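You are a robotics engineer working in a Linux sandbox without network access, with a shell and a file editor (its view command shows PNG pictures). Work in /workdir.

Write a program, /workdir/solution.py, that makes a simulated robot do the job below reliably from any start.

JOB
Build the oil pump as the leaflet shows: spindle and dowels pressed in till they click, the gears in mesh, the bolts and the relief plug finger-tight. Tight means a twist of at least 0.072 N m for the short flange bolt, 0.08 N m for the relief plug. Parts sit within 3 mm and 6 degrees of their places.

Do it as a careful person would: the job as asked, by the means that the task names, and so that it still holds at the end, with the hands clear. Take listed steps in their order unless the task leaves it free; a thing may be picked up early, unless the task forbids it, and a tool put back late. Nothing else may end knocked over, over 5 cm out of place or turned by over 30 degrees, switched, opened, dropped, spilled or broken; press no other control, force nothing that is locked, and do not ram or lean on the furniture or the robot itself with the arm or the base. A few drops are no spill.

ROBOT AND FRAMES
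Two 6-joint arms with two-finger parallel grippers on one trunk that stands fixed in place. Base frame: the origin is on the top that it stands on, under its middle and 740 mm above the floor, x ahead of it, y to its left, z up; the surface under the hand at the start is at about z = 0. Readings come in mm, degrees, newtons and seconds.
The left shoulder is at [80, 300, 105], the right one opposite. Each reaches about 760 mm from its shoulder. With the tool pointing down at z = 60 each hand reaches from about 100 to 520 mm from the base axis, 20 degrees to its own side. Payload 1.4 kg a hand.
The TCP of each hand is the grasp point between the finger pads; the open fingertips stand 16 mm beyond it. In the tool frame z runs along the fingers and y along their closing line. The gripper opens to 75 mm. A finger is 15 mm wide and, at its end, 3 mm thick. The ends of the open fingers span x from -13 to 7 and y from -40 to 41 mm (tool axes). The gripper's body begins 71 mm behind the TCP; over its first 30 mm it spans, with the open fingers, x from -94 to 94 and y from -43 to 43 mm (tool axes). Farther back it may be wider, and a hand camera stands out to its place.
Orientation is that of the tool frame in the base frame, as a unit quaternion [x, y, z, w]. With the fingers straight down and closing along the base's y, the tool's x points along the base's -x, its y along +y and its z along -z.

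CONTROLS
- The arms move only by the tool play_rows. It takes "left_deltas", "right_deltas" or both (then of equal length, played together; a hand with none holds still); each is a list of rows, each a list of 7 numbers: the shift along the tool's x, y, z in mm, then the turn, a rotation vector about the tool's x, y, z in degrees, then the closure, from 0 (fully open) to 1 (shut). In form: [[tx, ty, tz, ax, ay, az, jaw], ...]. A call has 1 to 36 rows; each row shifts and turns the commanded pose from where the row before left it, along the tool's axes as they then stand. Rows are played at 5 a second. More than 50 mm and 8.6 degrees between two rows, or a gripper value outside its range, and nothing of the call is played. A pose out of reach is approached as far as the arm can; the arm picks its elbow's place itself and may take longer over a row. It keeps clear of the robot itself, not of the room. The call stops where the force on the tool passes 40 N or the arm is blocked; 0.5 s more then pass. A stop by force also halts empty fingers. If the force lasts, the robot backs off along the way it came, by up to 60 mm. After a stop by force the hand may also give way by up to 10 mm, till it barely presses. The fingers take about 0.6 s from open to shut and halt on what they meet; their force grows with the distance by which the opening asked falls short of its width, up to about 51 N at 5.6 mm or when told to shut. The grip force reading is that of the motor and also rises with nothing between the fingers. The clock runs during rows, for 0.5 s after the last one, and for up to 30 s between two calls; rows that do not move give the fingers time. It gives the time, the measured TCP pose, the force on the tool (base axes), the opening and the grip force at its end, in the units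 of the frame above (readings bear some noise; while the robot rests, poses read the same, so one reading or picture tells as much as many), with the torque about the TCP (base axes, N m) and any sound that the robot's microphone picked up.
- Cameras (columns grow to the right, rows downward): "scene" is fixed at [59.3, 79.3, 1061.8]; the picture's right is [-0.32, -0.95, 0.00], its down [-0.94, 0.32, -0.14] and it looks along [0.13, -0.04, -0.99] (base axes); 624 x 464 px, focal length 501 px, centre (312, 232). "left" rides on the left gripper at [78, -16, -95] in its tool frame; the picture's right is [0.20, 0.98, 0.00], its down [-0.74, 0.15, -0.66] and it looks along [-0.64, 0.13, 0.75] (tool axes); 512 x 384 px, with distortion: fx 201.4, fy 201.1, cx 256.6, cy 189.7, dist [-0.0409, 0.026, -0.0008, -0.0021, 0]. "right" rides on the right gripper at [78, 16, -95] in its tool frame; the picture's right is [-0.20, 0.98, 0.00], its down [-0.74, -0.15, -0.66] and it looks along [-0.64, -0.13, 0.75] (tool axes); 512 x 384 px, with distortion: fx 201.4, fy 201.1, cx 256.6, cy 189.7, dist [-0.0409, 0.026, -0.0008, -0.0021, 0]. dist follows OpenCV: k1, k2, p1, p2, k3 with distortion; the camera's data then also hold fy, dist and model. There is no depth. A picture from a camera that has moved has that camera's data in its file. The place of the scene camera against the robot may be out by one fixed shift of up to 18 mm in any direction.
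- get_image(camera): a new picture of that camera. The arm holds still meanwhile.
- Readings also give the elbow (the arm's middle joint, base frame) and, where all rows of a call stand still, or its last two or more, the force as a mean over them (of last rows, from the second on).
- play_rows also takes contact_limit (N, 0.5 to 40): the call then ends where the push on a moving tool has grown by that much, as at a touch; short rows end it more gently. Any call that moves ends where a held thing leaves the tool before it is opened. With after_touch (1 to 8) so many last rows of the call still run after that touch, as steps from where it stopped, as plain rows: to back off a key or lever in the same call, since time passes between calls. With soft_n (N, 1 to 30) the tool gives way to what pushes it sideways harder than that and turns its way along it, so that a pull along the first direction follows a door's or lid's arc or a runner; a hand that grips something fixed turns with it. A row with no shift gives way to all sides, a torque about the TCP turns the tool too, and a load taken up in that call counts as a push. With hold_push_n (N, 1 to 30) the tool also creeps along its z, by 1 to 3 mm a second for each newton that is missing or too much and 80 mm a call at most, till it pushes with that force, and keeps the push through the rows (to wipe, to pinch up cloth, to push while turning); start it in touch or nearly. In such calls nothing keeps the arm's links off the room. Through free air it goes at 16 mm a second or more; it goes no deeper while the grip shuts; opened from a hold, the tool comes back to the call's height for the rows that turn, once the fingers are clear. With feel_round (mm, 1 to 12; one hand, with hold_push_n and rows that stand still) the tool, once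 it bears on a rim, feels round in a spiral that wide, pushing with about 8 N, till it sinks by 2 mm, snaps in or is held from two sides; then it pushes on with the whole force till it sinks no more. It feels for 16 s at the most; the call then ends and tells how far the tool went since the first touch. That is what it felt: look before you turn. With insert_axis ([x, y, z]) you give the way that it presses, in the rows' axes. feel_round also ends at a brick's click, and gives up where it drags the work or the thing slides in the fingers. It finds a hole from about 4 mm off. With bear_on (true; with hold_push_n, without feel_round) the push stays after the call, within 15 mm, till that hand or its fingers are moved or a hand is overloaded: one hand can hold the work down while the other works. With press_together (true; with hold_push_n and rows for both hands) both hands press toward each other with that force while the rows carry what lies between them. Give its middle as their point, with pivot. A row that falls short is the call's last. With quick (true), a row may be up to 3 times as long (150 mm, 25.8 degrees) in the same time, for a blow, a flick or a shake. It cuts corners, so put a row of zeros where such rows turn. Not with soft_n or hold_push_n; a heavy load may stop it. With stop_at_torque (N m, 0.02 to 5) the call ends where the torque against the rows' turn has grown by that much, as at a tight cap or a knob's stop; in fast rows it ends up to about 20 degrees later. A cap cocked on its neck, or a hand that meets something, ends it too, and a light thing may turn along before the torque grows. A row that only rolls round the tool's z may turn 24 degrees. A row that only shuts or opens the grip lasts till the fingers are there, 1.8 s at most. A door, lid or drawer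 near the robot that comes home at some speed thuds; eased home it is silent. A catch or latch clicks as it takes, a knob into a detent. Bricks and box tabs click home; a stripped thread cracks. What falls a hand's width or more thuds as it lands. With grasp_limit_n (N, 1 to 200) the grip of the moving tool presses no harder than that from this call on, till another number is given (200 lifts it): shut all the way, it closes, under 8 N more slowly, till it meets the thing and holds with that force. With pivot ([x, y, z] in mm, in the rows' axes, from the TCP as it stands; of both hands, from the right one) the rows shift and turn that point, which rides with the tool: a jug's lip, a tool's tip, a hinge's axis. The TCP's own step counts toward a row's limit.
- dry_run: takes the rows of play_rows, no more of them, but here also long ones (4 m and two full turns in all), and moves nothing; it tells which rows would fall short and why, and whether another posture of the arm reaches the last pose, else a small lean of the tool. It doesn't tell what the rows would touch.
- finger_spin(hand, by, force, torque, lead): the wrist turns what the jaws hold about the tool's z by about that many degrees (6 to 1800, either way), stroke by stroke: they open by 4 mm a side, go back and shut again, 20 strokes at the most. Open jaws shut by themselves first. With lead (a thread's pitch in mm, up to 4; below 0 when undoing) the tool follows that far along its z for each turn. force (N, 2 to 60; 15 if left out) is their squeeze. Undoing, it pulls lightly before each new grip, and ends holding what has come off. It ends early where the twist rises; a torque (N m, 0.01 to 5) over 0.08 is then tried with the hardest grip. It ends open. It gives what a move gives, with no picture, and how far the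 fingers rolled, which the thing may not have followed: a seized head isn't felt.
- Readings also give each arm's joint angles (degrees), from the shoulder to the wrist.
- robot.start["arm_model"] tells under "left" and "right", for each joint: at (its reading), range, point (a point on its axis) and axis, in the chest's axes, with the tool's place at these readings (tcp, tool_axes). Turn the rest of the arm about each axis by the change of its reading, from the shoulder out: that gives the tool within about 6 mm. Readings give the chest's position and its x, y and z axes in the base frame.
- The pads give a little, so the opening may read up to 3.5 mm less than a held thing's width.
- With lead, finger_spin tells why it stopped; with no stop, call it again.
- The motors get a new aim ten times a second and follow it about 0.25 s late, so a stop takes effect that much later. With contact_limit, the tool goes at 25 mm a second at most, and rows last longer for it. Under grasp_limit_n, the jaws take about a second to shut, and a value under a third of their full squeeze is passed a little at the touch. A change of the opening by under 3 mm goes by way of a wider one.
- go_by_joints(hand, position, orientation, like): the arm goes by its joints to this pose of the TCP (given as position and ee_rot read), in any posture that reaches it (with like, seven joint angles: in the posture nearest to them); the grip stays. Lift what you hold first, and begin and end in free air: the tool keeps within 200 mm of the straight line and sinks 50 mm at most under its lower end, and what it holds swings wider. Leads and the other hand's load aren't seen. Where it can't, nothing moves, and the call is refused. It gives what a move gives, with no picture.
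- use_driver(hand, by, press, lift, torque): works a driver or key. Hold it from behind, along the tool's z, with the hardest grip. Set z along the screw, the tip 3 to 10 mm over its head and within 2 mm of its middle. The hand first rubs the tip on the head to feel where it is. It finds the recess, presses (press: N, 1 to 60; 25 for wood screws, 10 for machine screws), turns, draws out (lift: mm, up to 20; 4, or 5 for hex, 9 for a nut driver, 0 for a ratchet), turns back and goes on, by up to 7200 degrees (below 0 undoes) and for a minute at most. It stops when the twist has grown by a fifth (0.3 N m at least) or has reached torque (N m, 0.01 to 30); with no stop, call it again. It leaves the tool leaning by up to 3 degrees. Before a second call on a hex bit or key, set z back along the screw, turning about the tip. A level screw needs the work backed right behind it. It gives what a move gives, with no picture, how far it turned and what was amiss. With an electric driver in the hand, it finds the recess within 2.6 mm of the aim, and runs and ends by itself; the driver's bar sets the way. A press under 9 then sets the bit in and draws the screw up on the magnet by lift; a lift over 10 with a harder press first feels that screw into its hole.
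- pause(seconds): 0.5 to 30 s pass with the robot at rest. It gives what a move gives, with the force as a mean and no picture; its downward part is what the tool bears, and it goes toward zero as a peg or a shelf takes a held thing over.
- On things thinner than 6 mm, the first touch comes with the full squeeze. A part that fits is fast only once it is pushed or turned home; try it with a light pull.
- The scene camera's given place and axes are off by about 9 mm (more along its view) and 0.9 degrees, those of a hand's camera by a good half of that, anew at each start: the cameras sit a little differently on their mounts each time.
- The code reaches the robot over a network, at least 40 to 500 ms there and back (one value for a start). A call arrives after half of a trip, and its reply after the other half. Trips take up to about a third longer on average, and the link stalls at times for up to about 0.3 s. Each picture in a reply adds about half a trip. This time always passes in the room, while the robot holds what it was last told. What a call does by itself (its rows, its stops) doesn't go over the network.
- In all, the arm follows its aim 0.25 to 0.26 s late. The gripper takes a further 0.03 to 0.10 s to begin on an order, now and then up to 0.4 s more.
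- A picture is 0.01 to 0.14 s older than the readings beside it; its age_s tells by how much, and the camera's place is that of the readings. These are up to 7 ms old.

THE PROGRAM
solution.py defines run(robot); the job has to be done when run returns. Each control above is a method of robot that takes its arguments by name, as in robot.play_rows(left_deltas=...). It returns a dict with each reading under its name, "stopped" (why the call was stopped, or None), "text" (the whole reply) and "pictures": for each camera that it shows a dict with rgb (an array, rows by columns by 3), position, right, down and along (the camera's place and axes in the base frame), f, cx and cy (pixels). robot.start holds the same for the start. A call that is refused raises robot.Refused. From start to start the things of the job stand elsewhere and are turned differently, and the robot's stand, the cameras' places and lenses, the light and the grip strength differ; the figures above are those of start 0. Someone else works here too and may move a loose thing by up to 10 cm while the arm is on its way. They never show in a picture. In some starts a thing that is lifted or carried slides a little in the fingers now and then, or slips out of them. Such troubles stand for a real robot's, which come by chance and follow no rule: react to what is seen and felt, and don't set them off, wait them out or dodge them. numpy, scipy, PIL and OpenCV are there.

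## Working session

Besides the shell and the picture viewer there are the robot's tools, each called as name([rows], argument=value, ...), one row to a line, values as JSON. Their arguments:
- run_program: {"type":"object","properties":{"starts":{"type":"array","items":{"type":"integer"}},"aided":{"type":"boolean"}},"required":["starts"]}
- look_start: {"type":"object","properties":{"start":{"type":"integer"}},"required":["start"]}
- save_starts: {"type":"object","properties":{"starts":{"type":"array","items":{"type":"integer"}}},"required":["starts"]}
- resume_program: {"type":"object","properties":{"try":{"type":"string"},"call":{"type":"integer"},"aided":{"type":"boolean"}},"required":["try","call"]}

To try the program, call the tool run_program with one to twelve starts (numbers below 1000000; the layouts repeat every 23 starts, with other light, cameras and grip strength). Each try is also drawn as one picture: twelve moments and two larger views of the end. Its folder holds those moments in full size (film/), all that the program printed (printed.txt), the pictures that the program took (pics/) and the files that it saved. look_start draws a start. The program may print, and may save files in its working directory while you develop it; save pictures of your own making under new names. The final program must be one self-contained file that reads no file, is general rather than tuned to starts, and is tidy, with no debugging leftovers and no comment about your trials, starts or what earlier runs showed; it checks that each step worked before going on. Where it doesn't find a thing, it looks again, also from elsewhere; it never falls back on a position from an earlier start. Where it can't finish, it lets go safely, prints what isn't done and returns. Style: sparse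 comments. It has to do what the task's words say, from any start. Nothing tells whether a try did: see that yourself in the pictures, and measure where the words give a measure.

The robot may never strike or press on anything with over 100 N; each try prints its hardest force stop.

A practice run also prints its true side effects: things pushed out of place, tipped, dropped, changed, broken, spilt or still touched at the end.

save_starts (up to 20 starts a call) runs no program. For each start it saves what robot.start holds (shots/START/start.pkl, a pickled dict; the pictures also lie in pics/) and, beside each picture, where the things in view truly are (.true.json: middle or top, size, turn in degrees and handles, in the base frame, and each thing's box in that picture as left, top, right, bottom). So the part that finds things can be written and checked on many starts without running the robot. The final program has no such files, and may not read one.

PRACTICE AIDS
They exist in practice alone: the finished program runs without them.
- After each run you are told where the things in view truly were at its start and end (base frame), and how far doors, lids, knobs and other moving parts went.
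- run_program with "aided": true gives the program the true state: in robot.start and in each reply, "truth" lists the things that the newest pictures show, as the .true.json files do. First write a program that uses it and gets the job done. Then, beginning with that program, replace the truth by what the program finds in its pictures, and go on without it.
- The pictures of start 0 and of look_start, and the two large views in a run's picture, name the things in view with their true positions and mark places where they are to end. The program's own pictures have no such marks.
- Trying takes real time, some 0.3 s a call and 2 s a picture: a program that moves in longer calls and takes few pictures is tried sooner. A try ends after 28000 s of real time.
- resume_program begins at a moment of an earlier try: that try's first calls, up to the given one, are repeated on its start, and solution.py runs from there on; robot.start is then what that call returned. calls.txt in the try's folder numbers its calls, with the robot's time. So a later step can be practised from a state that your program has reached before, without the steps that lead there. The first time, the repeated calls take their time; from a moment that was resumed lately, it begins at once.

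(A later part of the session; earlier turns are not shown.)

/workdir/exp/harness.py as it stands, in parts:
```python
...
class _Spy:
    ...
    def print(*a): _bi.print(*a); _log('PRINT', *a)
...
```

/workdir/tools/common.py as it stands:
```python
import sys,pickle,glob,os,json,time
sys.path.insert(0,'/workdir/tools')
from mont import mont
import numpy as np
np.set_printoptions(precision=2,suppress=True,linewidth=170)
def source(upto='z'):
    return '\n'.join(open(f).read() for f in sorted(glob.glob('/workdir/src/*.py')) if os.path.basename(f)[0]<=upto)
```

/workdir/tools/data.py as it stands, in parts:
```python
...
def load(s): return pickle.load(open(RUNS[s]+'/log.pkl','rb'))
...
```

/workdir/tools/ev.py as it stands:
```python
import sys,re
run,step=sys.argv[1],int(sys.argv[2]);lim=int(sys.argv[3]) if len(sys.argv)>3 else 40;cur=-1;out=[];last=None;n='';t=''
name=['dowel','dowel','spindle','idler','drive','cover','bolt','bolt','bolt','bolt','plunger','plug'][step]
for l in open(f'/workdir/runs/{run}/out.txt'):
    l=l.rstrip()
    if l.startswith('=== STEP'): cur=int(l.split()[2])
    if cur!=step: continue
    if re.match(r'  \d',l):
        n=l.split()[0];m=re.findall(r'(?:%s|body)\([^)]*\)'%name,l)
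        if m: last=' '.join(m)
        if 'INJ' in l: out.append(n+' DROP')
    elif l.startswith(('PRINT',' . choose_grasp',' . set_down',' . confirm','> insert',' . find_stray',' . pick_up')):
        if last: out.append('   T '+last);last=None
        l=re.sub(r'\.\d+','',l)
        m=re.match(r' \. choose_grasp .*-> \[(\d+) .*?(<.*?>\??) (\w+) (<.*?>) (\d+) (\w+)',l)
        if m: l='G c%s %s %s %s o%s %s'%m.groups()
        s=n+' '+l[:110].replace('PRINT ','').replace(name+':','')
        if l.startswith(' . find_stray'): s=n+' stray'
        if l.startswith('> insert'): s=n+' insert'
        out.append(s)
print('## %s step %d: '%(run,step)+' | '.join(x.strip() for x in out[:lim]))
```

```bash
cd /workdir; cat src/i_rig.py; cd tools; export OMP_NUM_THREADS=1; grep -n "THINGS" ../runs/027_start59/out.txt; python3 ev.py 027_start59 3 60
```

```text
# ------------------------------------------------------ moving and looking

FLOOR, CARRY = 57.0, 76.0  # no loose part is taller than the first; hands and loads travel above the second
STATIONS = np.array([[46, -31, 107, 79, 12, -108], [7, 7, 95, 81, 42, -104], [27, -8, 105, 81, -27, 56],
                     [-12, -7, 111, 72, -47, 81], [-29, -20, 123, 53, -28, 111], [-7, 5, 96, 77, -30, 104],
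                     [49, 2, 98, 79, -35, 112], [94, -43, 127, 78, -20, 111]]) * DEG
PARKED = np.array([72, -23, 115, 80, 0, 108]) * DEG
MIRRORED = {"left": np.ones(6), "right": np.array([-1, 1, 1, 1, -1, -1.0])}


class Rig:
    """Both arms, and the bench as they have seen it."""

    def __init__(self, robot):
        self.robot, self.readings, self.snaps, self.last_view = robot, robot.start, 0, {}
        self.arms = [Arm(self, side) for side in SIDES]
        self.bench = Bench({arm.side: arm.model for arm in self.arms})
        self.random = np.random.default_rng(0)

    def call(self, name, **arguments):
        try:
            reply = getattr(self.robot, name)(**arguments)
        except self.robot.Refused as refusal:
            reply = {"stopped": f"refused: {refusal}", "text": ""}
        self.readings = {**self.readings, **reply}
        self.snaps += any(line.startswith("heard") and ("snap" in line or "click" in line) for line in reply["text"].splitlines())
        return reply

    def other(self, arm):
        return self.arms[arm is self.arms[0]]

    def room(self, arm, opening=None, without=None, floor=FLOOR):
        """The obstacles as they are now; with an opening, as the bare hand will find them down at its work."""
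        other, load = self.other(arm), []
        posture, spheres = PARKED * MIRRORED[other.side], arm_spheres(other.side, 75)
        if opening is None:
            posture, opening = other.posture(), max(arm.opening, arm.width())
            load = [(*corner, 2) for corner in apply(arm.load.hold, arm.load.kind.box)] if arm.load else []
        else:
            floor = -10.0
        spheres = spheres[spheres[:, 4] > 4]
        return Room(arm.model, arm_spheres(arm.side, opening, load), (other.model.centres(posture, spheres), spheres[:, 4]),
                    self.bench.slabs(without), self.bench.leaflet, self.bench.walls, floor)

    def travel(self, arm, posture, floor=FLOOR, then=()):
        """Goes to a posture, provided that the arm can then follow some further commands."""
        for margin in (15, 18, 10, 5):
            route = self.room(arm, floor=floor).route(arm.posture(arm.command), posture, margin, self.random)
            if route and arm.clear_of_itself([*(commands := arm.way_through(route[1:])), *then]):
                arm.play(commands)
                if length(arm.read_pose()[:3, 3] - arm.command[:3, 3]) > 7:
                    arm.shake([arm.command])
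                    arm.anchor(1)
                if length(arm.pose()[:3, 3] - arm.model.tool(posture)[:3, 3]) < 12:
                    return
            elif arm.load is None and arm.opening < arm.width() - 3:
                arm.play([arm.opening])
        raise Detour(f"there is no free way for the {arm.side} arm")

    def park(self, arm):
        if abs(arm.posture() - PARKED * MIRRORED[arm.side]).max() > 8 * DEG:
            self.travel(arm, PARKED * MIRRORED[arm.side])

    def hover(self, arm, pose):
        """Takes the hand to carrying height behind a pose, with the other arm out of its way."""
        posture = arm.model.posture(raised(pose, arm.load), 30, 1)
        self.park(self.other(arm))
        if posture is not None:
            with contextlib.suppress(Detour):
                self.travel(arm, posture, then=[arm.aim(stop) for stop in between(arm.model.tool(posture), pose, 30)])
                return
        arm.barred.append(pose)
        raise Detour(f"the {arm.side} hand has to come another way")

    def rise(self, arm, straight=14):
        pose = arm.pose()
        if raised(pose, arm.load)[2, 3] > pose[2, 3] + 8:
            stops = between(pose, shifted(pose, straight * UP), 7)
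            stops += between(stops[-1], raised(stops[-1], arm.load), 20)
            arm.play([arm.aim(stop) for stop in [pose] + stops + stops[-1:]])

    def look(self, arm):
        view = View(arm.side, self.call("get_image", camera=arm.side)["pictures"][arm.side], arm.width())
        view.arms, view.load = {each.side: each.joints() for each in self.arms}, arm.load
        if view.joints is None:
            view.joints = arm.joints()
        self.bench.prepare(view)
        self.last_view[arm.side] = view
        return view

    def survey(self, arm, scatter=0.0):
        views = []
        for k, station in enumerate(STATIONS * MIRRORED[arm.side]):
            station = np.clip(station + scatter * self.random.normal(size=6), JOINT_LOW + 4 * DEG, JOINT_HIGH - 4 * DEG)
            arm.opening = 0.0 if arm.load else 10.5 if k % 4 else 75.0
            if self.room(arm, floor=80).clearance(station) > 8:
                with contextlib.suppress(Trouble):
                    self.travel(arm, arm.model.true_joints(station), 80)
                    views.append(self.look(arm))
        self.park(arm)
        return views

    def get_bearings(self):
        scene, views = View("scene", self.robot.start["pictures"]["scene"]), []
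        self.bench.find_leaflet(scene)
        self.bench.walls = find_walls(scene)
        for scatter in (0, 6 * DEG, 10 * DEG):
            for arm in self.arms:
                views += self.survey(arm, scatter)
            own = {arm: [view for view in views if view.camera == arm.side] for arm in self.arms}
            if min(map(len, own.values())) >= 4:
                for arm in self.arms:
                    arm.model.mount = find_mount(own[arm])
                self.bench.take_in(views)
                if self.bench.all(BODY):
                    self.bench.find_small(views)
                    self.bench.sight_small(views)
                    return
        raise Stuck("the pump body isn't to be seen")

    def view_of(self, place, bearing):
        """A close picture of a place, looking about along a bearing from the nearer arm's line to it."""
        arm = min(self.arms, key=lambda each: length(place - BASES[each.side]))
        arm.opening, height = (0.0, 150) if arm.load else (75.0, 125)
        outwards = math.atan2(*(place - BASES[arm.side])[1::-1])
        self.park(self.other(arm))
        for back, turn in itertools.product((55, 120, 200), (0, 20, -20, 40, -40, 70, -70)):
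            yaw = outwards + bearing + turn * DEG
            posture = arm.model.posture(hand_down(place * [1, 1, 0] + rot_z(yaw) @ [-back, 0, height], yaw), 16, 2)
            if posture is not None and self.room(arm).clearance(posture) > 16:
                with contextlib.suppress(Trouble):
                    self.travel(arm, posture)
                    return [self.look(arm)]
        return []

    def resurvey(self):
        views = []
        for arm in self.arms:
            self.park(self.other(arm))
            views += self.survey(arm, 3 * DEG)
        return views

    def comb(self, side):
        places = [np.array([x, side * y, 0.0]) for x in (120, 260, 400) for y in (60, 210, 360, 510)]
        bearings = self.random.uniform(-100, 100, len(places)) * DEG
        return [view for place, bearing in zip(places, bearings) if inside_by(self.bench.mat, place) > 0
                for view in self.view_of(place, bearing)]

    def searches(self, kind):
        """Looks ever more widely while a thing is missing, and gives each set of pictures that didn't show it."""
        bench, hints, follows = self.bench, self.bench.hints[kind], 0
        sweeps = [self.resurvey, functools.partial(self.comb, 1), functools.partial(self.comb, -1)]
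        while bench.missing(kind):
            if hints and follows < 4:
                focus, follows = hints.pop(), follows + 1
                views = [view for bearing in (-85, 0, 85) for view in self.view_of(focus, bearing * DEG)]
            elif bench.all(kind):
                return
            elif sweeps:
                focus, follows, views = None, 0, sweeps.pop(0)()
            else:
                bench.letdowns.clear()
                raise Trouble(f"the {kind.name} isn't to be seen")
            bench.find_again(kind, views, focus)
            if bench.missing(kind):
                yield views
        hints.clear()

    def find(self, kind):
        for _ in self.searches(kind):
            pass


def backed(pose, height):
    """A pose drawn back along the fingers till it is so much higher."""
    return shifted(pose, height * pose[:3, 2] / min(pose[2, 2], -0.5))


def raised(pose, load):
    points = np.vstack([[TIP], apply(load.hold, load.kind.corners)]) if load else [TIP]
    return backed(pose, CARRY - apply(pose, points)[:, 2].min())
36:THINGS pump body<107.2 94.2 0.0 y-89.5 t0.0> cover<327.8 106.4 0.0 y-73.0 t0.0> bolt holder<257.2 -92.0 0.0 y-90.3 t0.0> idler gear<282.2 425.3 0.0 y42.0 t0.0> drive gear<405.2 298.1 0.0 y28.3 t0.0> bolt<326.9 -66.5 0.0 y40.5 t0.0> relief plug<346.0 -111.5 0.0 y15.8 t0.0> bolt<213.5 20.5 0.0 y51.5 t0.0> plunger<399.6 193.6 0.0 y10.0 t0.0> bolt<169.5 -99.7 0.0 y43.1 t0.0> spindle<510.3 391.9 0.0 y16.9 t0.0> bolt<189.2 83.8 0.0 y32.7 t0.0> dowel<443.7 166.5 0.0 y26.9 t0.0> dowel<343.1 237.4 0.0 y3.6 t0.0> MISSING ['parts holder']
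## 027_start59 step 3: 127 G c2 <282 424 0 y42 t0> left <281 423 28 y-148 t0> o58 hold | 130 idler gear: it is no longer where it was | 148 G c2 <265 514 0 y16 t0> left <266 513 28 y-53 t0> o58 hold | 151 G c1 <256 516 0 y37 t0> left <257 515 28 y-52 t0> o58 hold | 157  . pick_up idler gear -> left (0s) | 160 insert | 214 idler gear: it doesn't go in | 218 insert | 274 idler gear: it doesn't go in | 287  . set_down left idler gear -> None (1s) | 287 G c1 <108 -63 0 y179 t0> left <108 -61 28 y89 t0> o58 hold | 290 G c2 <112 -61 0 y-175 t0> left <112 -59 28 y94 t0> o58 hold | 297  . pick_up idler gear -> left (1s) | 300 insert | 342 idler gear: it doesn't go in | 346 insert | 391 idler gear: it doesn't go in | 391 Stopped: gave up on the idler gear | 403  . set_down left idler gear -> None (1s) | 405 Not fitted: idler gear, drive gear, cover, bolt, bolt, bolt, bolt, plunger, relief plug
```

```bash
cd /workdir/tools; export OMP_NUM_THREADS=1; sed -n 1,37p ../runs/027_start59/out.txt | cut -c1-330; grep -n "THINGS" ../runs/026_start59/out.txt ../runs/020_start36/*.txt | cut -c1-700; cat rp.py
```

```text
  2 4s L13 tip 156.0 511.1 232.2 y124 miss -0.3 -1.8 -0.3 F 1 0 0 M0.00 w75.1/0 
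  3 PIC left drive(266,515 z0..57 y178 t0)
  4 6s L1 tip 155.8 511.3 231.5 y124 miss -0.5 -1.6 -1.0 F -1 0 -0 M-0.02 w11.1/0 
  6 8s L9 tip 338.8 488.5 192.6 y77 miss -3.4 0.6 -0.1 F 0 1 -0 M-0.01 w11.1/0 
  7 PIC left 
  9 15s L26 tip 303.9 299.1 175.3 y-101 miss 0.3 0.9 -0.3 F 0 -0 0 M0.01 w11.1/0 
  10 PIC left 
  12 18s L8 tip 264.9 94.1 195.4 y-119 miss 0.9 2.8 -2.4 F 0 0 0 M-0.02 w11.1/0 
  13 PIC left 
  15 20s L5 tip 247.2 57.9 165.2 y-109 miss -0.5 -0.1 0.9 F 0 1 1 M-0.03 w75.1/0 
  16 PIC left 
  17 22s L1 tip 247.1 57.9 164.8 y-108 miss -0.6 -0.1 0.5 F -0 0 1 M-0.02 w10.7/0 
  19 24s L6 tip 354.3 134.8 168.2 y-82 miss 1.4 -2.1 -1.6 F 1 -0 0 M0.00 w10.7/0 
  20 PIC left 
  22 27s L10 tip 358.3 436.0 185.1 y-15 miss 0.8 -1.5 -0.4 F 0 0 0 M-0.03 w10.7/0 red bench bin(690,630 z0..75 y-88 t0)
  23 PIC left 
  25 30s L8 tip 160.9 489.0 148.8 y-0 miss -0.9 -0.5 0.1 F 1 1 0 M-0.04 w10.7/0 
  27 34s R13 tip 157.6 -512.0 231.9 y-124 miss 1.3 0.9 -0.6 F -1 0 1 M0.04 w75.1/0 
  28 PIC right 
  29 36s R1 tip 156.7 -512.1 231.6 y-124 miss 0.4 0.8 -0.9 F 0 -1 1 M-0.02 w10.0/0 
  31 38s R9 tip 341.2 -489.3 192.0 y-77 miss -0.9 -1.4 -0.7 F -1 -1 -1 M-0.01 w10.0/0 
  32 PIC right 
  34 45s R26 tip 304.8 -299.1 176.0 y101 miss 1.2 -1.0 0.4 F -0 -0 -1 M0.02 w10.0/0 
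  35 PIC right 
  37 48s R8 tip 263.2 -93.1 195.6 y119 miss -0.8 -1.8 -2.2 F 0 -0 -0 M-0.01 w10.0/0 
  38 PIC right 
  40 50s R5 tip 248.4 -60.0 162.6 y109 miss 0.7 -2.0 -1.7 F 0 0 0 M-0.02 w75.1/0 
  41 PIC right 
  42 52s R1 tip 248.1 -59.8 162.2 y109 miss 0.4 -1.8 -2.1 F 0 -2 0 M0.02 w10.0/0 
  44 54s R6 tip 350.7 -137.4 170.4 y82 miss -2.2 -0.5 0.6 F -1 0 -1 M-0.01 w10.0/0 
  45 PIC right 
  47 58s R10 tip 360.7 -433.4 185.4 y16 miss 3.2 4.1 -0.1 F -1 1 1 M-0.01 w10.0/0 
  48 PIC right 
  50 60s R8 tip 158.9 -490.2 149.4 y-0 miss -2.9 -0.6 0.7 F 0 1 -1 M-0.01 w10.0/0 
 . take_in [     ] -> None (36.3s)
THINGS pump body<107.2 94.2 0.0 y-89.5 t0.0> cover<327.8 106.4 0.0 y-73.0 t0.0> bolt holder<257.2 -92.0 0.0 y-90.3 t0.0> idler gear<282.2 425.3 0.0 y42.0 t0.0> drive gear<405.2 298.1 0.0 y28.3 t0.0> bolt<326.9 -66.5 0.0 y40.5 t0.0> relief plug<346.0 -111.5 0.0 y15.8 t0.0> bolt<213.5 20.5 0.0 y51.5 t0.0> plunger<399.6 193.6 0.0 y
=== STEP 0 dowel call 50
../runs/026_start59/out.txt:36:THINGS pump body<107.4 94.4 0.0 y-89.5 t0.0> cover<327.8 106.7 0.0 y-73.0 t0.0> bolt holder<257.5 -91.7 0.0 y-90.3 t0.0> spindle<300.7 444.7 6.0 y-82.0 t90.0> idler gear<407.8 297.5 0.0 y7.3 t0.0> drive gear<261.2 512.4 0.0 y16.8 t0.0> bolt<327.2 -66.1 0.0 y26.9 t0.0> relief plug<346.5 -111.4 0.0 y15.5 t0.0> bolt<213.8 20.8 0.0 y8.8 t0.0> plunger<399.8 194.4 0.0 y8.0 t0.0> bolt<169.8 -99.5 0.0 y49.2 t0.0> bolt<189.4 84.2 0.0 y22.8 t0.0> dowel<443.6 166.6 0.0 y14.2 t0.0> dowel<343.2 237.5 0.0 y-1.1 t0.0> MISSING ['parts holder']
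from common import *
exec(source()+open('/workdir/exp/harness.py').read())
def looks(run):
    f=open(glob.glob(f'/workdir/runs/{run}')[0]+'/looks.pkl','rb')
    while True:
        try: yield pickle.load(f)
        except EOFError: return
def upgrade(B):
    for k,v in Bench(B.models).__dict__.items(): B.__dict__.setdefault(k,v)
    for t in B.things+B.fixtures: t.__dict__.setdefault('vague',False)
def restore(d):
    J=_loads(d['state']);upgrade(J.bench);p=dict(d['picture']);p['rgb']=cv2.imdecode(p['rgb'],-1);R=J.rig;arm=R.arms[d['side']=='right']
    R.call=lambda *a,**k:{'pictures':{d['side']:p}}
    v=R.look(arm);v.rgb=p['rgb'];return J,v,arm
def overlay(v,items,z=2):
    im=cv2.resize(np.ascontiguousarray(v.rgb[...,::-1]),None,fx=z,fy=z,interpolation=cv2.INTER_CUBIC)
    m=cv2.resize(v.free,None,fx=z,fy=z);im[cv2.morphologyEx(m,cv2.MORPH_GRADIENT,np.ones((2,2)))>0]=(255,0,255)
    for pts,c in items:
        for x,y in pts: cv2.circle(im,(int((x+.5)*z),int((y+.5)*z)),1,c,-1)
    return im
def sheet(ims,cols,name):
    h=max(i.shape[0] for i in ims);w=max(i.shape[1] for i in ims);rows=-(-len(ims)//cols);o=np.zeros((h*rows,w*cols,3),np.uint8)
    for k,i in enumerate(ims): o[k//cols*h:k//cols*h+i.shape[0],k%cols*w:k%cols*w+i.shape[1]]=i
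    cv2.imwrite('/workdir/v/'+name+'.png',o)
```

```bash
cd /workdir/tools; export OMP_NUM_THREADS=1; cat lk.py; python3 lk.py 027_start59 3 0.9 3 7 10 20 23 ; grep -h "THINGS" ../runs/02[467]_*/out.txt | sed 's/.*MISSING/MISSING/' | sort | uniq -c; python3 - <<'E'
import pickle
L=pickle.load(open('/workdir/layouts.pkl','rb'))
print(type(L)); x=L[13]
for t in (x if isinstance(x,list) else x.values()): print(t if not isinstance(t,dict) else (t['name'],t['centre'],t.get('yaw')))
E
```

```text
# lk.py run cols scale n1 n2 ... : the pictures of those calls, with the known things drawn in
import sys
exec(open('/workdir/tools/rp.py').read())
run,cols,z=sys.argv[1],int(sys.argv[2]),float(sys.argv[3]);want=list(map(int,sys.argv[4:]));ims=[]
for d in looks(run):
    if d['n'] in want:
        J,v,arm=restore(d);items=[]
        for k,p in J.bench.contents():
            c=apply(inverse(v.pose)@p,k.corners if k in SMALL else k.edges.points[::3])
            if (c[:,2]>20).all(): items.append((v.pixels(c)[::(7 if k in SMALL else 1)],(0,255,255)))
        im=overlay(v,items,z);cv2.putText(im,str(d['n']),(5,20),0,.7,(0,0,255),2);ims.append(im)
    if d['n']>=max(want): break
sheet(ims,cols,'lk')
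      2 MISSING ['bolt', 'bolt holder']
      2 MISSING ['bolt']
      3 MISSING ['dowel', 'plunger']
      3 MISSING ['dowel']
      2 MISSING ['drive gear', 'bolt']
      2 MISSING ['drive gear']
      4 MISSING ['parts holder']
     18 MISSING []
<class 'dict'>
('oil pump body', [115.0, 76.0, 25.0], -89.0)
('idler gear', [414.0, 299.0, 10.0], 167.0)
('pump cover', [334.0, 108.0, 8.0], -73.0)
('relief plunger', [405.0, 196.0, 9.0], -49.0)
('idler spindle', [516.0, 396.0, 20.0], -19.0)
('dowel', [449.0, 168.0, 12.0], 82.0)
('dowel', [350.0, 239.0, 12.0], -63.0)
('short flange bolt', [335.0, -64.0, 18.0], 24.0)
('short flange bolt', [196.0, 86.0, 18.0], -21.0)
('short flange bolt', [220.0, 22.0, 18.0], 50.0)
('short flange bolt', [177.0, -98.0, 18.0], 57.0)
('relief plug', [354.0, -109.0, 18.0], -163.0)
('pump parts holder', [270.0, 380.0, 7.0], -90.0)
('short bolt holder', [265.0, -90.0, 11.0], -90.0)
('leaflet', [616.0, 54.0, 133.0], -100.0)
('drive gear', [266.0, 515.0, 28.0], 178.0)
```

View /workdir/v/lk.png

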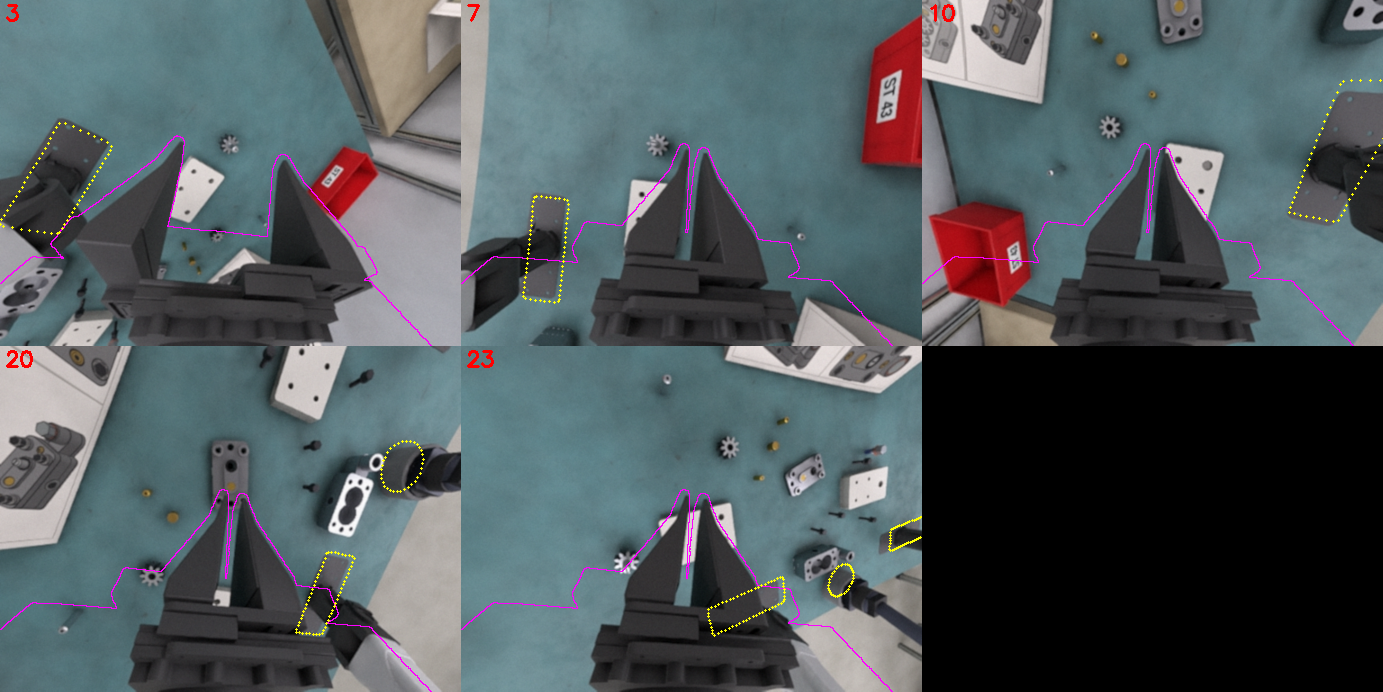

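```bash
cd /workdir/tools; export OMP_NUM_THREADS=1; grep  "THINGS" ../runs/02[67]_*/out.txt | sed 's/:THINGS.*MISSING/ /' | grep -v '\[\]'; for r in ../runs/027_*; do echo $r $(grep -c "PIC" $r/out.txt) $(grep "^! fit" $r/out.txt | cut -c7- | sort | uniq -c | tr '\n' ';'); done; cat ev.py
```

```text
../runs/026_start49/out.txt  ['dowel', 'plunger']
../runs/026_start51/out.txt  ['bolt']
../runs/026_start58/out.txt  ['drive gear']
../runs/026_start59/out.txt  ['parts holder']
../runs/026_start60/out.txt  ['parts holder']
../runs/026_start61/out.txt  ['dowel']
../runs/026_start65/out.txt  ['bolt', 'bolt holder']
../runs/026_start66/out.txt  ['dowel', 'plunger']
../runs/027_start51/out.txt  ['drive gear', 'bolt']
../runs/027_start58/out.txt  ['drive gear']
../runs/027_start59/out.txt  ['parts holder']
../runs/027_start61/out.txt  ['dowel']
../runs/027_start64/out.txt  ['drive gear', 'bolt']
../runs/027_start65/out.txt  ['bolt', 'bolt holder']
../runs/027_start66/out.txt  ['dowel', 'plunger']
../runs/027_start46 54
../runs/027_start47 54
../runs/027_start51 68 4 bolt DETOUR the right hand has to come another way; 1 bolt TROUBLE the right hand doesn't get to its place; 1 cover DETOUR it has to be taken anew; 1 spindle DETOUR it has to be taken anew;
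../runs/027_start58 59 1 bolt TROUBLE it doesn't go in;
../runs/027_start59 42 1 idler gear DETOUR it has to be taken anew; 4 idler gear TROUBLE it doesn't go in; 1 idler gear TROUBLE it is no longer where it was;
../runs/027_start61 88 1 bolt DETOUR it has to be taken anew; 1 dowel DETOUR it has to be taken anew; 5 dowel DETOUR the left hand has to come another way; 1 relief plug DETOUR it has to be taken anew; 2 spindle DETOUR it has to be taken anew; 1 spindle TROUBLE it slipped from the fingers;
../runs/027_start63 56 1 bolt DETOUR the pump body has been shifted; 1 dowel DETOUR the left hand has to come another way;
../runs/027_start64 64 1 plunger DETOUR the left hand has to come another way;
../runs/027_start65 60 1 bolt DETOUR the pump body has been shifted; 1 bolt DETOUR the right hand has to come another way;
../runs/027_start66 62 1 bolt DETOUR the pump body has been shifted;
../runs/027_start67 57 4 bolt DETOUR the left hand has to come another way; 9 bolt DETOUR the right hand has to come another way;
../runs/027_start68 54
import sys,re
run,step=sys.argv[1],int(sys.argv[2]);lim=int(sys.argv[3]) if len(sys.argv)>3 else 40;cur=-1;out=[];last=None;n='';t=''
name=['dowel','dowel','spindle','idler','drive','cover','bolt','bolt','bolt','bolt','plunger','plug'][step]
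for l in open(f'/workdir/runs/{run}/out.txt'):
    l=l.rstrip()
    if l.startswith('=== STEP'): cur=int(l.split()[2])
    if cur!=step: continue
    if re.match(r'  \d',l):
        n=l.split()[0];m=re.findall(r'(?:%s|body)\([^)]*\)'%name,l)
        if m: last=' '.join(m)
        if 'INJ' in l: out.append(n+' DROP')
    elif l.startswith(('PRINT',' . choose_grasp',' . set_down',' . confirm','> insert',' . find_stray',' . pick_up')):
        if last: out.append('   T '+last);last=None
        l=re.sub(r'\.\d+','',l)
        m=re.match(r' \. choose_grasp .*-> \[(\d+) .*?(<.*?>\??) (\w+) (<.*?>) (\d+) (\w+)',l)
        if m: l='G c%s %s %s %s o%s %s'%m.groups()
        s=n+' '+l[:110].replace('PRINT ','').replace(name+':','')
        if l.startswith(' . find_stray'): s=n+' stray'
        if l.startswith('> insert'): s=n+' insert'
        out.append(s)
print('## %s step %d: '%(run,step)+' | '.join(x.strip() for x in out[:lim]))
```

```bash
cd /workdir/tools; export OMP_NUM_THREADS=1; grep -n -B14 -A10 "PRINT bolt: the right hand doesn" ../runs/027_start51/out.txt | cut -c1-220; echo; grep -n -B44 -A22 "PRINT bolt: it doesn" ../runs/027_start58/out.txt | cut -c1-190; cat ../src/f_arm.py
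```

```text
544-  451 850s R1 tip 171.9 -488.1 147.3 y1 miss 4.2 -1.2 1.0 F -0 -1 -0 M-0.03 w24.0/0 
545-  453 856s L28 tip 88.2 -164.6 77.2 y-162 miss -0.5 -2.1 1.2 F 0 -1 -0 M0.00 w35.8/0 
546-  454 PIC left 
547- . locate  bolt<88.7 -162.5 0.0 y48.6 t0.0> -> <91.5 -163.3 0.0 y57.1 t0.0> (0.0s)
548- . choose_grasp bolt [bolt<91.5 -163.3 0.0 y57.1 t0.0>] -> [43.82 bolt<91.5 -163.3 0.0 y57.1 t0.0> right <89.7 -164.2 45.3 y-152.9 t0.0> 36 hold(-2.0 0.0 45.3 s0.0 y150.0)] (0.3s)
549-  456 864s L28 tip 157.5 488.2 147.9 y0 miss 0.6 1.7 -0.5 F 0 0 0 M0.01 w35.8/0 
550-  458 870s R27 tip 93.1 -164.8 76.8 y-153 miss 1.6 -1.5 0.8 F 0 -0 0 M-0.02 w36.0/0 
551-  459 871s R12 tip 93.6 -164.0 41.4 y-153 miss 2.1 -0.7 12.1 F -1 0 1 M-0.01 w36.0/0 ## None ["right hand out of reach, approached as far as the arm can: row 4 (row 4: the arm would meet the robot's body; short by 9.
552-  460 872s R9 tip 93.6 -164.0 41.4 y-153 miss 2.1 -0.7 12.1 F -0 1 0 M0.04 w36.0/0 ## None ["right hand out of reach, approached as far as the arm can: row 1 (row 1: the arm would meet the robot's body; short by 12.0
553-  461 872s R9 tip 93.6 -164.0 41.4 y-153 miss 2.1 -0.7 12.1 F 0 0 1 M0.01 w36.0/0 ## None ["right hand out of reach, approached as far as the arm can: row 1 (row 1: the arm would meet the robot's body; short by 13.0 
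554-  462 873s R9 tip 93.6 -164.0 41.4 y-153 miss 2.1 -0.7 12.1 F -1 0 1 M0.01 w36.0/0 ## None ["right hand out of reach, approached as far as the arm can: row 1 (row 1: the arm would meet the robot's body; short by 13.0
555-  463 874s R9 tip 93.6 -164.0 41.4 y-153 miss 2.1 -0.7 12.1 F 0 0 0 M0.01 w36.0/0 ## None ["right hand out of reach, approached as far as the arm can: row 1 (row 1: the arm would meet the robot's body; short by 13.0 
556-! pick_up bolt TROUBLE the right hand doesn't get to its place
557-! fit bolt TROUBLE the right hand doesn't get to its place
558:PRINT bolt: the right hand doesn't get to its place
559-  464 876s R7 tip 92.9 -164.7 73.7 y-153 miss -0.6 -0.6 -2.3 F 1 -0 -0 M-0.01 w36.0/0 
560-> fit bolt
561-> pick_up bolt
562- . choose_grasp bolt [bolt<91.5 -163.3 0.0 y57.1 t0.0>] -> [47.63 bolt<91.5 -163.3 0.0 y57.1 t0.0> left <89.7 -164.2 45.3 y-152.9 t0.0> 36 hold(-2.0 0.0 45.3 s-0.0 y150.0)] (0.4s)
563-  466 883s R27 tip 168.1 -485.4 146.5 y0 miss 0.5 1.5 0.2 F 1 -0 -1 M-0.02 w36.0/0 
564-  468 896s L27 tip 91.2 -161.2 78.7 y-153 miss -0.3 2.1 2.7 F 1 1 -1 M-0.01 w35.8/0 
565-  469 PIC left 
566- . locate  bolt<91.5 -163.3 0.0 y57.1 t0.0> -> <91.0 -163.6 0.0 y60.2 t0.0> (0.1s)
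567- . choose_grasp bolt [bolt<91.0 -163.6 0.0 y60.2 t0.0>] -> [41.03 bolt<91.0 -163.6 0.0 y60.2 t0.0> right <92.7 -164.6 45.3 y-29.8 t0.0> 36 hold(-2.0 0.0 45.3 s-0.0 y-90.0)] (0.3s)
568-  471 910s L27 tip 158.6 487.3 145.9 y0 miss 1.7 0.7 -2.4 F -0 -0 0 M0.01 w35.8/0 

485-  399 PIC right 
486- . locate  bolt<452.8 37.3 0.0 y1.7 t0.0> -> <454.6 35.3 0.0 y1.9 t0.0> (0.1s)
487- . choose_grasp bolt [bolt<454.6 35.3 0.0 y1.9 t0.0>] -> [50.63 bolt<454.6 35.3 0.0 y1.9 t0.0> right <455.8 33.9 45.3 y-28.1 t2.5> 36 hold(-2.5 0.0 45.3 s-0.9 y-30.0)] (0.3s)
488-  401 734s R3 tip 453.7 35.2 78.9 y-28 miss 0.7 1.1 2.9 F -1 -1 -0 M-0.01 w35.9/0 
489-  402 738s R12 tip 453.6 35.2 27.3 y-28 miss -1.0 -0.2 -2.0 F -3 -4 -1 M0.01 w35.9/0 
490-  403 740s R9 tip 455.8 37.0 33.4 y-28 miss 1.2 1.7 4.1 F -0 -1 -0 M0.01 w35.9/0 
491-  404 742s R9 tip 455.7 35.8 29.9 y-28 miss 1.1 0.5 0.6 F -4 -4 -1 M-0.04 w35.9/0 
492-  405 743s R1 tip 455.3 35.2 27.2 y-28 miss 0.7 -0.1 -2.1 F 2 2 1 M0.00 w14.1/59 bolt(465,39 z0..36 y56 t1)
493-  406 746s R8 tip 451.6 33.1 97.9 y-29 miss -1.5 -0.5 -5.5 F 1 1 0 M0.00 w13.9/60 bolt(463,38 z70..107 y57 t7)
494- . pick_up bolt -> right (0.8s)
495-  408 749s R10 tip 265.8 -122.9 101.8 y-88 miss 0.3 -1.7 -1.4 F 1 2 1 M-0.04 w11.9/60 bolt(277,-118 z70..107 y3 t5)
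496-  409 PIC right 
497- . locate hold(-3.1 0.0 43.2 s-1.0 y-30.2) pump body<315.8 -151.5 0.0 y22.4 t0.0> [39 -20 49] -> <315.4 -151.1 0.0 y21.9 t0.0> (0.2s)
498- . measure_load hold(-3.1 0.0 43.2 s-1.0 y-30.2) -> hold(-3.1 0.0 43.2 s-1.0 y-30.2) (0.1s)
499-> insert bolt right [34.18 <359.2 -157.5 96.3 y-88.3 t1.0> 3.14]
500-  411 752s R6 tip 358.7 -153.4 104.8 y-88 miss -0.4 2.0 1.6 F -0 -0 -0 M-0.04 w11.9/59 bolt(369,-148 z73..111 y2 t5)
501-  412 753s R4 tip 358.3 -155.0 85.9 y-88 miss -0.8 0.8 0.7 F 0 -0 -1 M-0.01 w11.9/60 bolt(369,-149 z54..92 y2 t5)
502-  413 PIC right 
503- . locate hold(-3.1 0.0 43.2 s-1.0 y-30.2) pump body<315.4 -151.1 0.0 y21.9 t0.0> [39 -20 49] -> <315.8 -151.8 -0.5 y21.3 t0.0> (0.2s)
504-  414 756s R9 tip 358.5 -156.4 79.7 y-89 miss -0.9 -0.1 0.0 F -0 -1 -0 M0.00 w11.9/60 bolt(370,-151 z48..85 y1 t4)
505-  415 758s R9 tip 359.9 -155.7 80.0 y-89 miss 0.4 0.7 0.3 F 0 -0 0 M-0.01 w11.9/60 bolt(372,-151 z48..86 y1 t4)
506-  416 760s R4 tip 360.4 -156.3 71.7 y-89 miss 0.9 0.1 1.7 F -0 -0 0 M-0.03 w11.9/60 bolt(372,-152 z40..77 y1 t4)
507-  417 761s R4 tip 359.6 -156.1 63.8 y-89 miss 0.2 0.3 2.1 F 1 1 0 M-0.01 w11.7/60 bolt(357,-114 z24..60 y115 t0) bolt(371,-151 z33..69 y1 t2)
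508-  418 763s R4 tip 360.1 -156.2 62.0 y-89 miss 0.6 0.1 8.2 F 0 3 5 M0.01 w11.7/61 body(346,-140 z0..51 y22 t1) idler(313,-153 z14..35 y93 t1) drive(343,-142 z4..61 y-11 t1) cover(328,-148
509-  419 764s R2 tip 360.1 -156.1 62.0 y-89 miss 0.6 0.3 10.0 F 0 3 6 M-0.03 w11.7/60 bolt(372,-152 z32..67 y2 t0)
510-  420 767s R13 tip 359.6 -155.8 62.1 y-89 miss 0.8 0.4 6.0 F -1 0 4 M-0.03 w11.7/60 cover(328,-147 z34..49 y22 t0) bolt(371,-151 z32..67 y2 t0)
511- . wiggle 0 -> None (0.0s)
512-  421 770s R13 tip 359.6 -156.1 62.2 y-89 miss 0.9 0.1 5.9 F 0 0 3 M0.00 w11.7/60 
513- . wiggle 1 -> None (0.0s)
514-  422 773s R13 tip 359.6 -156.1 62.1 y-89 miss 0.8 0.1 5.9 F -0 -1 3 M-0.01 w11.7/60 
515- . wiggle 2 -> None (0.0s)
516-  423 777s R13 tip 359.4 -155.8 62.2 y-89 miss 0.7 0.4 6.0 F 1 -0 2 M-0.02 w11.7/60 
517- . wiggle 3 -> None (0.0s)
518-  424 780s R13 tip 359.5 -156.0 62.1 y-89 miss 0.8 0.3 5.8 F -0 1 3 M-0.02 w11.7/60 
519- . wiggle 4 -> None (0.0s)
520-  425 783s R13 tip 359.5 -155.9 62.1 y-89 miss 0.7 0.3 5.8 F -0 0 3 M0.02 w11.7/60 bolt(372,-151 z32..67 y2 t0)
521- . wiggle 5 -> None (0.0s)
522-  426 786s R13 tip 359.3 -155.8 62.1 y-89 miss 0.6 0.5 5.9 F 0 1 3 M0.02 w11.7/60 bolt(371,-151 z32..67 y1 t0)
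523- . wiggle 6 -> None (0.0s)
524-  427 790s R13 tip 359.3 -155.7 61.9 y-89 miss 0.6 0.5 5.6 F 1 -0 3 M0.01 w11.7/60 
525- . wiggle 7 -> None (0.0s)
526-! slide_in bolt TROUBLE it doesn't go in
527-! insert bolt right [34.18 <359.2 -157.5 96.3 y-88.3 t1.0> 3.14] TROUBLE it doesn't go in
528-! fit bolt TROUBLE it doesn't go in
529:PRINT bolt: it doesn't go in
530-  428 792s R7 tip 356.8 -156.2 101.3 y-89 miss -2.4 -0.7 -2.0 F 2 2 -1 M0.02 w11.7/60 dowel(286,-164 z23..46 y-143 t0) bolt(369,-152 z71..106 y2 t0)
531-> fit bolt
532-  430 794s R7 tip 264.7 -123.9 102.2 y-79 miss -0.8 -1.4 -1.0 F 1 0 0 M-0.02 w11.7/60 bolt(277,-121 z71..107 y11 t1)
533-  431 PIC right 
534- . locate hold(-3.1 0.0 43.2 s-1.0 y-30.2) pump body<315.8 -152.0 0.0 y21.3 t0.0> [39 -20 49] -> <315.2 -150.9 -0.1 y22.1 t0.0> (0.2s)
535- . measure_load hold(-3.1 0.0 43.2 s-1.0 y-30.2) -> hold(-2.1 0.1 44.3 s-1.0 y-30.2) (0.2s)
536-> insert bolt right [33.79 <358.9 -156.1 97.3 y-88.1 t1.0> 3.14]
537-  433 797s R5 tip 355.4 -154.4 104.3 y-88 miss -3.5 -0.4 0.1 F 0 0 0 M0.00 w11.7/60 bolt(367,-150 z74..109 y2 t0)
538-  434 798s R4 tip 355.6 -154.6 87.7 y-88 miss -3.3 -0.3 1.5 F 0 -0 -1 M0.01 w11.7/60 bolt(368,-150 z57..93 y2 t0)
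539-  435 PIC right 
540- . locate hold(-2.1 0.1 44.3 s-1.0 y-30.2) pump body<315.2 -150.9 0.0 y22.1 t0.0> [39 -20 49] -> <315.4 -151.1 -0.6 y21.7 t0.0> (0.2s)
541-  436 801s R9 tip 357.1 -155.0 81.5 y-88 miss -2.0 -0.7 0.8 F 0 -0 -0 M0.02 w11.7/59 bolt(369,-151 z51..87 y2 t1)
542-  437 804s R9 tip 357.8 -155.1 78.7 y-89 miss -1.3 -0.8 -2.0 F 1 -1 0 M0.00 w11.7/60 bolt(370,-151 z48..84 y2 t1)
543-  438 806s R9 tip 358.5 -154.5 80.5 y-88 miss -0.6 -0.1 -0.1 F -0 -0 0 M0.00 w11.7/61 bolt(371,-150 z50..85 y2 t0)
544-  439 807s R4 tip 359.4 -154.9 72.5 y-88 miss 0.3 -0.6 1.9 F 0 1 0 M-0.04 w11.7/60 bolt(371,-151 z42..78 y2 t0)
545-  440 809s R4 tip 359.9 -155.0 64.5 y-88 miss 0.8 -0.7 2.0 F 2 1 2 M0.00 w11.7/60 bolt(371,-151 z34..70 y2 t0)
546-  441 810s R4 tip 359.3 -154.7 61.8 y-88 miss 0.2 -0.4 7.3 F 2 0 4 M-0.02 w11.7/60 spindle(313,-153 z3..43 y40 t0) dowel(369,-130 z23..46 y38 t0)
547-  442 811s R2 tip 359.6 -155.0 61.7 y-88 miss 0.5 -0.7 9.9 F 2 1 6 M0.00 w11.7/60 
548-  443 814s R13 tip 359.3 -155.1 61.7 y-89 miss 0.9 -0.9 5.8 F -0 0 3 M-0.02 w11.7/60 
549- . wiggle 0 -> None (0.0s)
550-  444 818s R13 tip 359.1 -154.5 61.7 y-88 miss 0.7 -0.3 5.9 F 1 1 3 M-0.01 w11.7/60 
551- . wiggle 1 -> None (0.0s)


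# -------------------------------------------------------------------- arms

class Trouble(Exception):
    """Something didn't go as meant."""


class Detour(Trouble):
    """Nothing went wrong, but the work has to be planned anew."""


class Stuck(Exception):
    """The job can't be finished."""


# hold: the part's pose in the tool's frame; attitude: for a part that was only pinched anyhow, how the hand stood
Load = collections.namedtuple("Load", "kind hold attitude", defaults=[None])

DITHER = np.outer([0.6, -0.5, 0.4, -0.3, 0.2, -0.1, 0, 0], [1, 1, -1, 1, 1, 1]) * DEG
STIFFNESS = np.array([80, 83, 59, 11, 11, 11]) * 1e3


def between(a, b, step, turn=8.0):
    """Poses on the straight way from a to b, without a."""
    shift, swing = b[:3, 3] - a[:3, 3], rot_log(b[:3, :3] @ a[:3, :3].T)
    count = max(1, math.ceil(length(shift) / step), math.ceil(length(swing) / (turn * DEG)))
    return [frame(a[:3, 3] + s * shift, rot(s * swing) @ a[:3, :3]) for s in np.arange(1, count + 1) / count]


class Arm:
    """Moves one arm. Poses are true ones; commands are poses as the motors read them."""

    def __init__(self, rig, side):
        self.rig, self.side, self.model = rig, side, ArmModel(side)
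        self.command, self.opening, self.load, self.barred = self.read_pose(), 75.0, None, []

    def is_barred(self, pose):
        return any(length((pose - other)[:3, 3]) < 10 and np.linalg.norm((pose - other)[:3, :3]) < 0.22 for other in self.barred)

    def reading(self, name):
        return np.asarray(self.rig.readings[f"{self.side}_{name}"], float)

    def width(self):
        return float(self.reading("gripper_width"))

    def read_pose(self):
        return frame(self.reading("position"), Rotation.from_quat(self.reading("ee_rot")).as_matrix())

    def joints(self, command=None):
        joints = solve_joints(self.side, self.read_pose() if command is None else command)
        return joints_from_reading(self.side, self.reading("joint angles")) if joints is None else joints

    def posture(self, command=None):
        return self.model.true_joints(self.joints(command))

    def pose(self, command=None):
        return self.model.tool(self.posture(command))

    def aim(self, pose, force=0.0):
        """The command for a pose; with a force, the one that presses down so hard there."""
        posture = self.model.posture(shifted(pose, -force * UP), 30)
        if posture is None:
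            raise Trouble(f"a pose is out of the {self.side} arm's reach")
        frames, push = link_frames(self.side, posture), -force / 2 * UP
        bend = joint_screws(frames).T @ np.r_[push, np.cross(apply(frames[6], TIP), push)] / STIFFNESS
        return forward(self.side, np.clip(self.model.readings(posture) + bend, JOINT_LOW - DEG, JOINT_HIGH + DEG))

    def row(self, start, end):
        step = inverse(start) @ end
        return [*map(float, np.r_[step[:3, 3], rot_log(step[:3, :3]) / DEG]), 1 - self.opening / 75]

    def play(self, rows, **options):
        """Each row is a command, or an opening for the fingers. Tells whether no torque stop came."""
        deltas = []
        for row in rows:
            if np.ndim(row) == 0:
                row, self.opening = self.command, float(row)
            for command in between(self.command, row, 48, 25 if options.get("quick") else 8.5):
                deltas.append(self.row(self.command, command))
                self.command = command
        for k in range(0, len(deltas), 36):
            reply = self.rig.call("play_rows", **{f"{self.side}_deltas": deltas[k:k + 36]}, **options)
            stopped, short = reply["stopped"] or "", "out of reach" in reply["text"]
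            lost = self.load is not None and ("left the tool" in stopped or self.width() < 3)
            if stopped or short or (lost and k + 36 < len(deltas)):
                self.command = self.read_pose()
            if lost:
                self.rig.bench.lose(self.load.kind, self.pose()[:3, 3], dropped=True)
                self.load = None
                with contextlib.suppress(Trouble):
                    self.play([self.width() + 8])
                raise Trouble("it slipped from the fingers")
            if stopped and "torque grew" not in stopped:
                raise Trouble(stopped)
            if stopped or short:
                return not stopped
        return True

    def way_to(self, pose, step):
        return [self.aim(stop) for stop in between(self.pose(self.command), pose, step)]

    def line(self, pose, step=14.0, still=1):
        commands = self.way_to(pose, step)
        self.play(commands + commands[-1:] * still)

    def way_through(self, postures):
        stops, commands = [self.joints(self.command)] + [self.model.readings(posture) for posture in postures], []
        for a, b in zip(stops, stops[1:]):
            for count in itertools.count(1):
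                poses = forward(self.side, np.linspace(a, b, count + 1))
                cosines = (np.einsum("kij,kij->k", poses[1:, :3, :3], poses[:-1, :3, :3]) - 1) / 2
                if length(np.diff(poses[:, :3, 3], axis=0)).max() < 42 and cosines.min() > math.cos(8.4 * DEG):
                    break
            commands += list(poses[1:])
        return commands + commands[-1:] * 2

    def clear_of_itself(self, commands):
        truly = forward(self.side, self.posture(commands[-1]))
        stops = [self.command] + commands[::-1 - len(commands) // 35][::-1] + [truly]
        reply = self.rig.call("dry_run", **{f"{self.side}_deltas": [self.row(a, b) for a, b in zip(stops, stops[1:])]})
        return "would meet" not in reply["text"]

    def shake(self, commands):
        """Follows commands and shakes off the joints' friction at their end."""
        self.play(commands + list(forward(self.side, self.joints(commands[-1]) + DITHER)))

    def anchor(self, share):
        """Takes a share of the arm's miss for a standing error, which later moves then make up for."""
        joints = self.joints(self.command)
        self.command = forward(self.side, joints + share * (self.joints() - joints))

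    def settle(self, pose, tolerance=1.2):
        for slack in (0, 0.2, 0.4, 0.7, 4):
            self.shake(self.way_to(pose, 14))
            miss = length((apply(self.pose(), TIP) - apply(pose, TIP)) * [1, 1, 0.6])
            if miss < tolerance + slack:
                return
            if miss > 9:
                break
            self.anchor(3 / miss if miss > 4 else 0.4)
        self.barred.append(pose)
        raise Trouble(f"the {self.side} hand doesn't get to its place")

    def let_go(self, opening):
        self.load = None
        for rows in ([self.read_pose()] * 2, [opening]):
            with contextlib.suppress(Trouble):
                self.play(rows)
```

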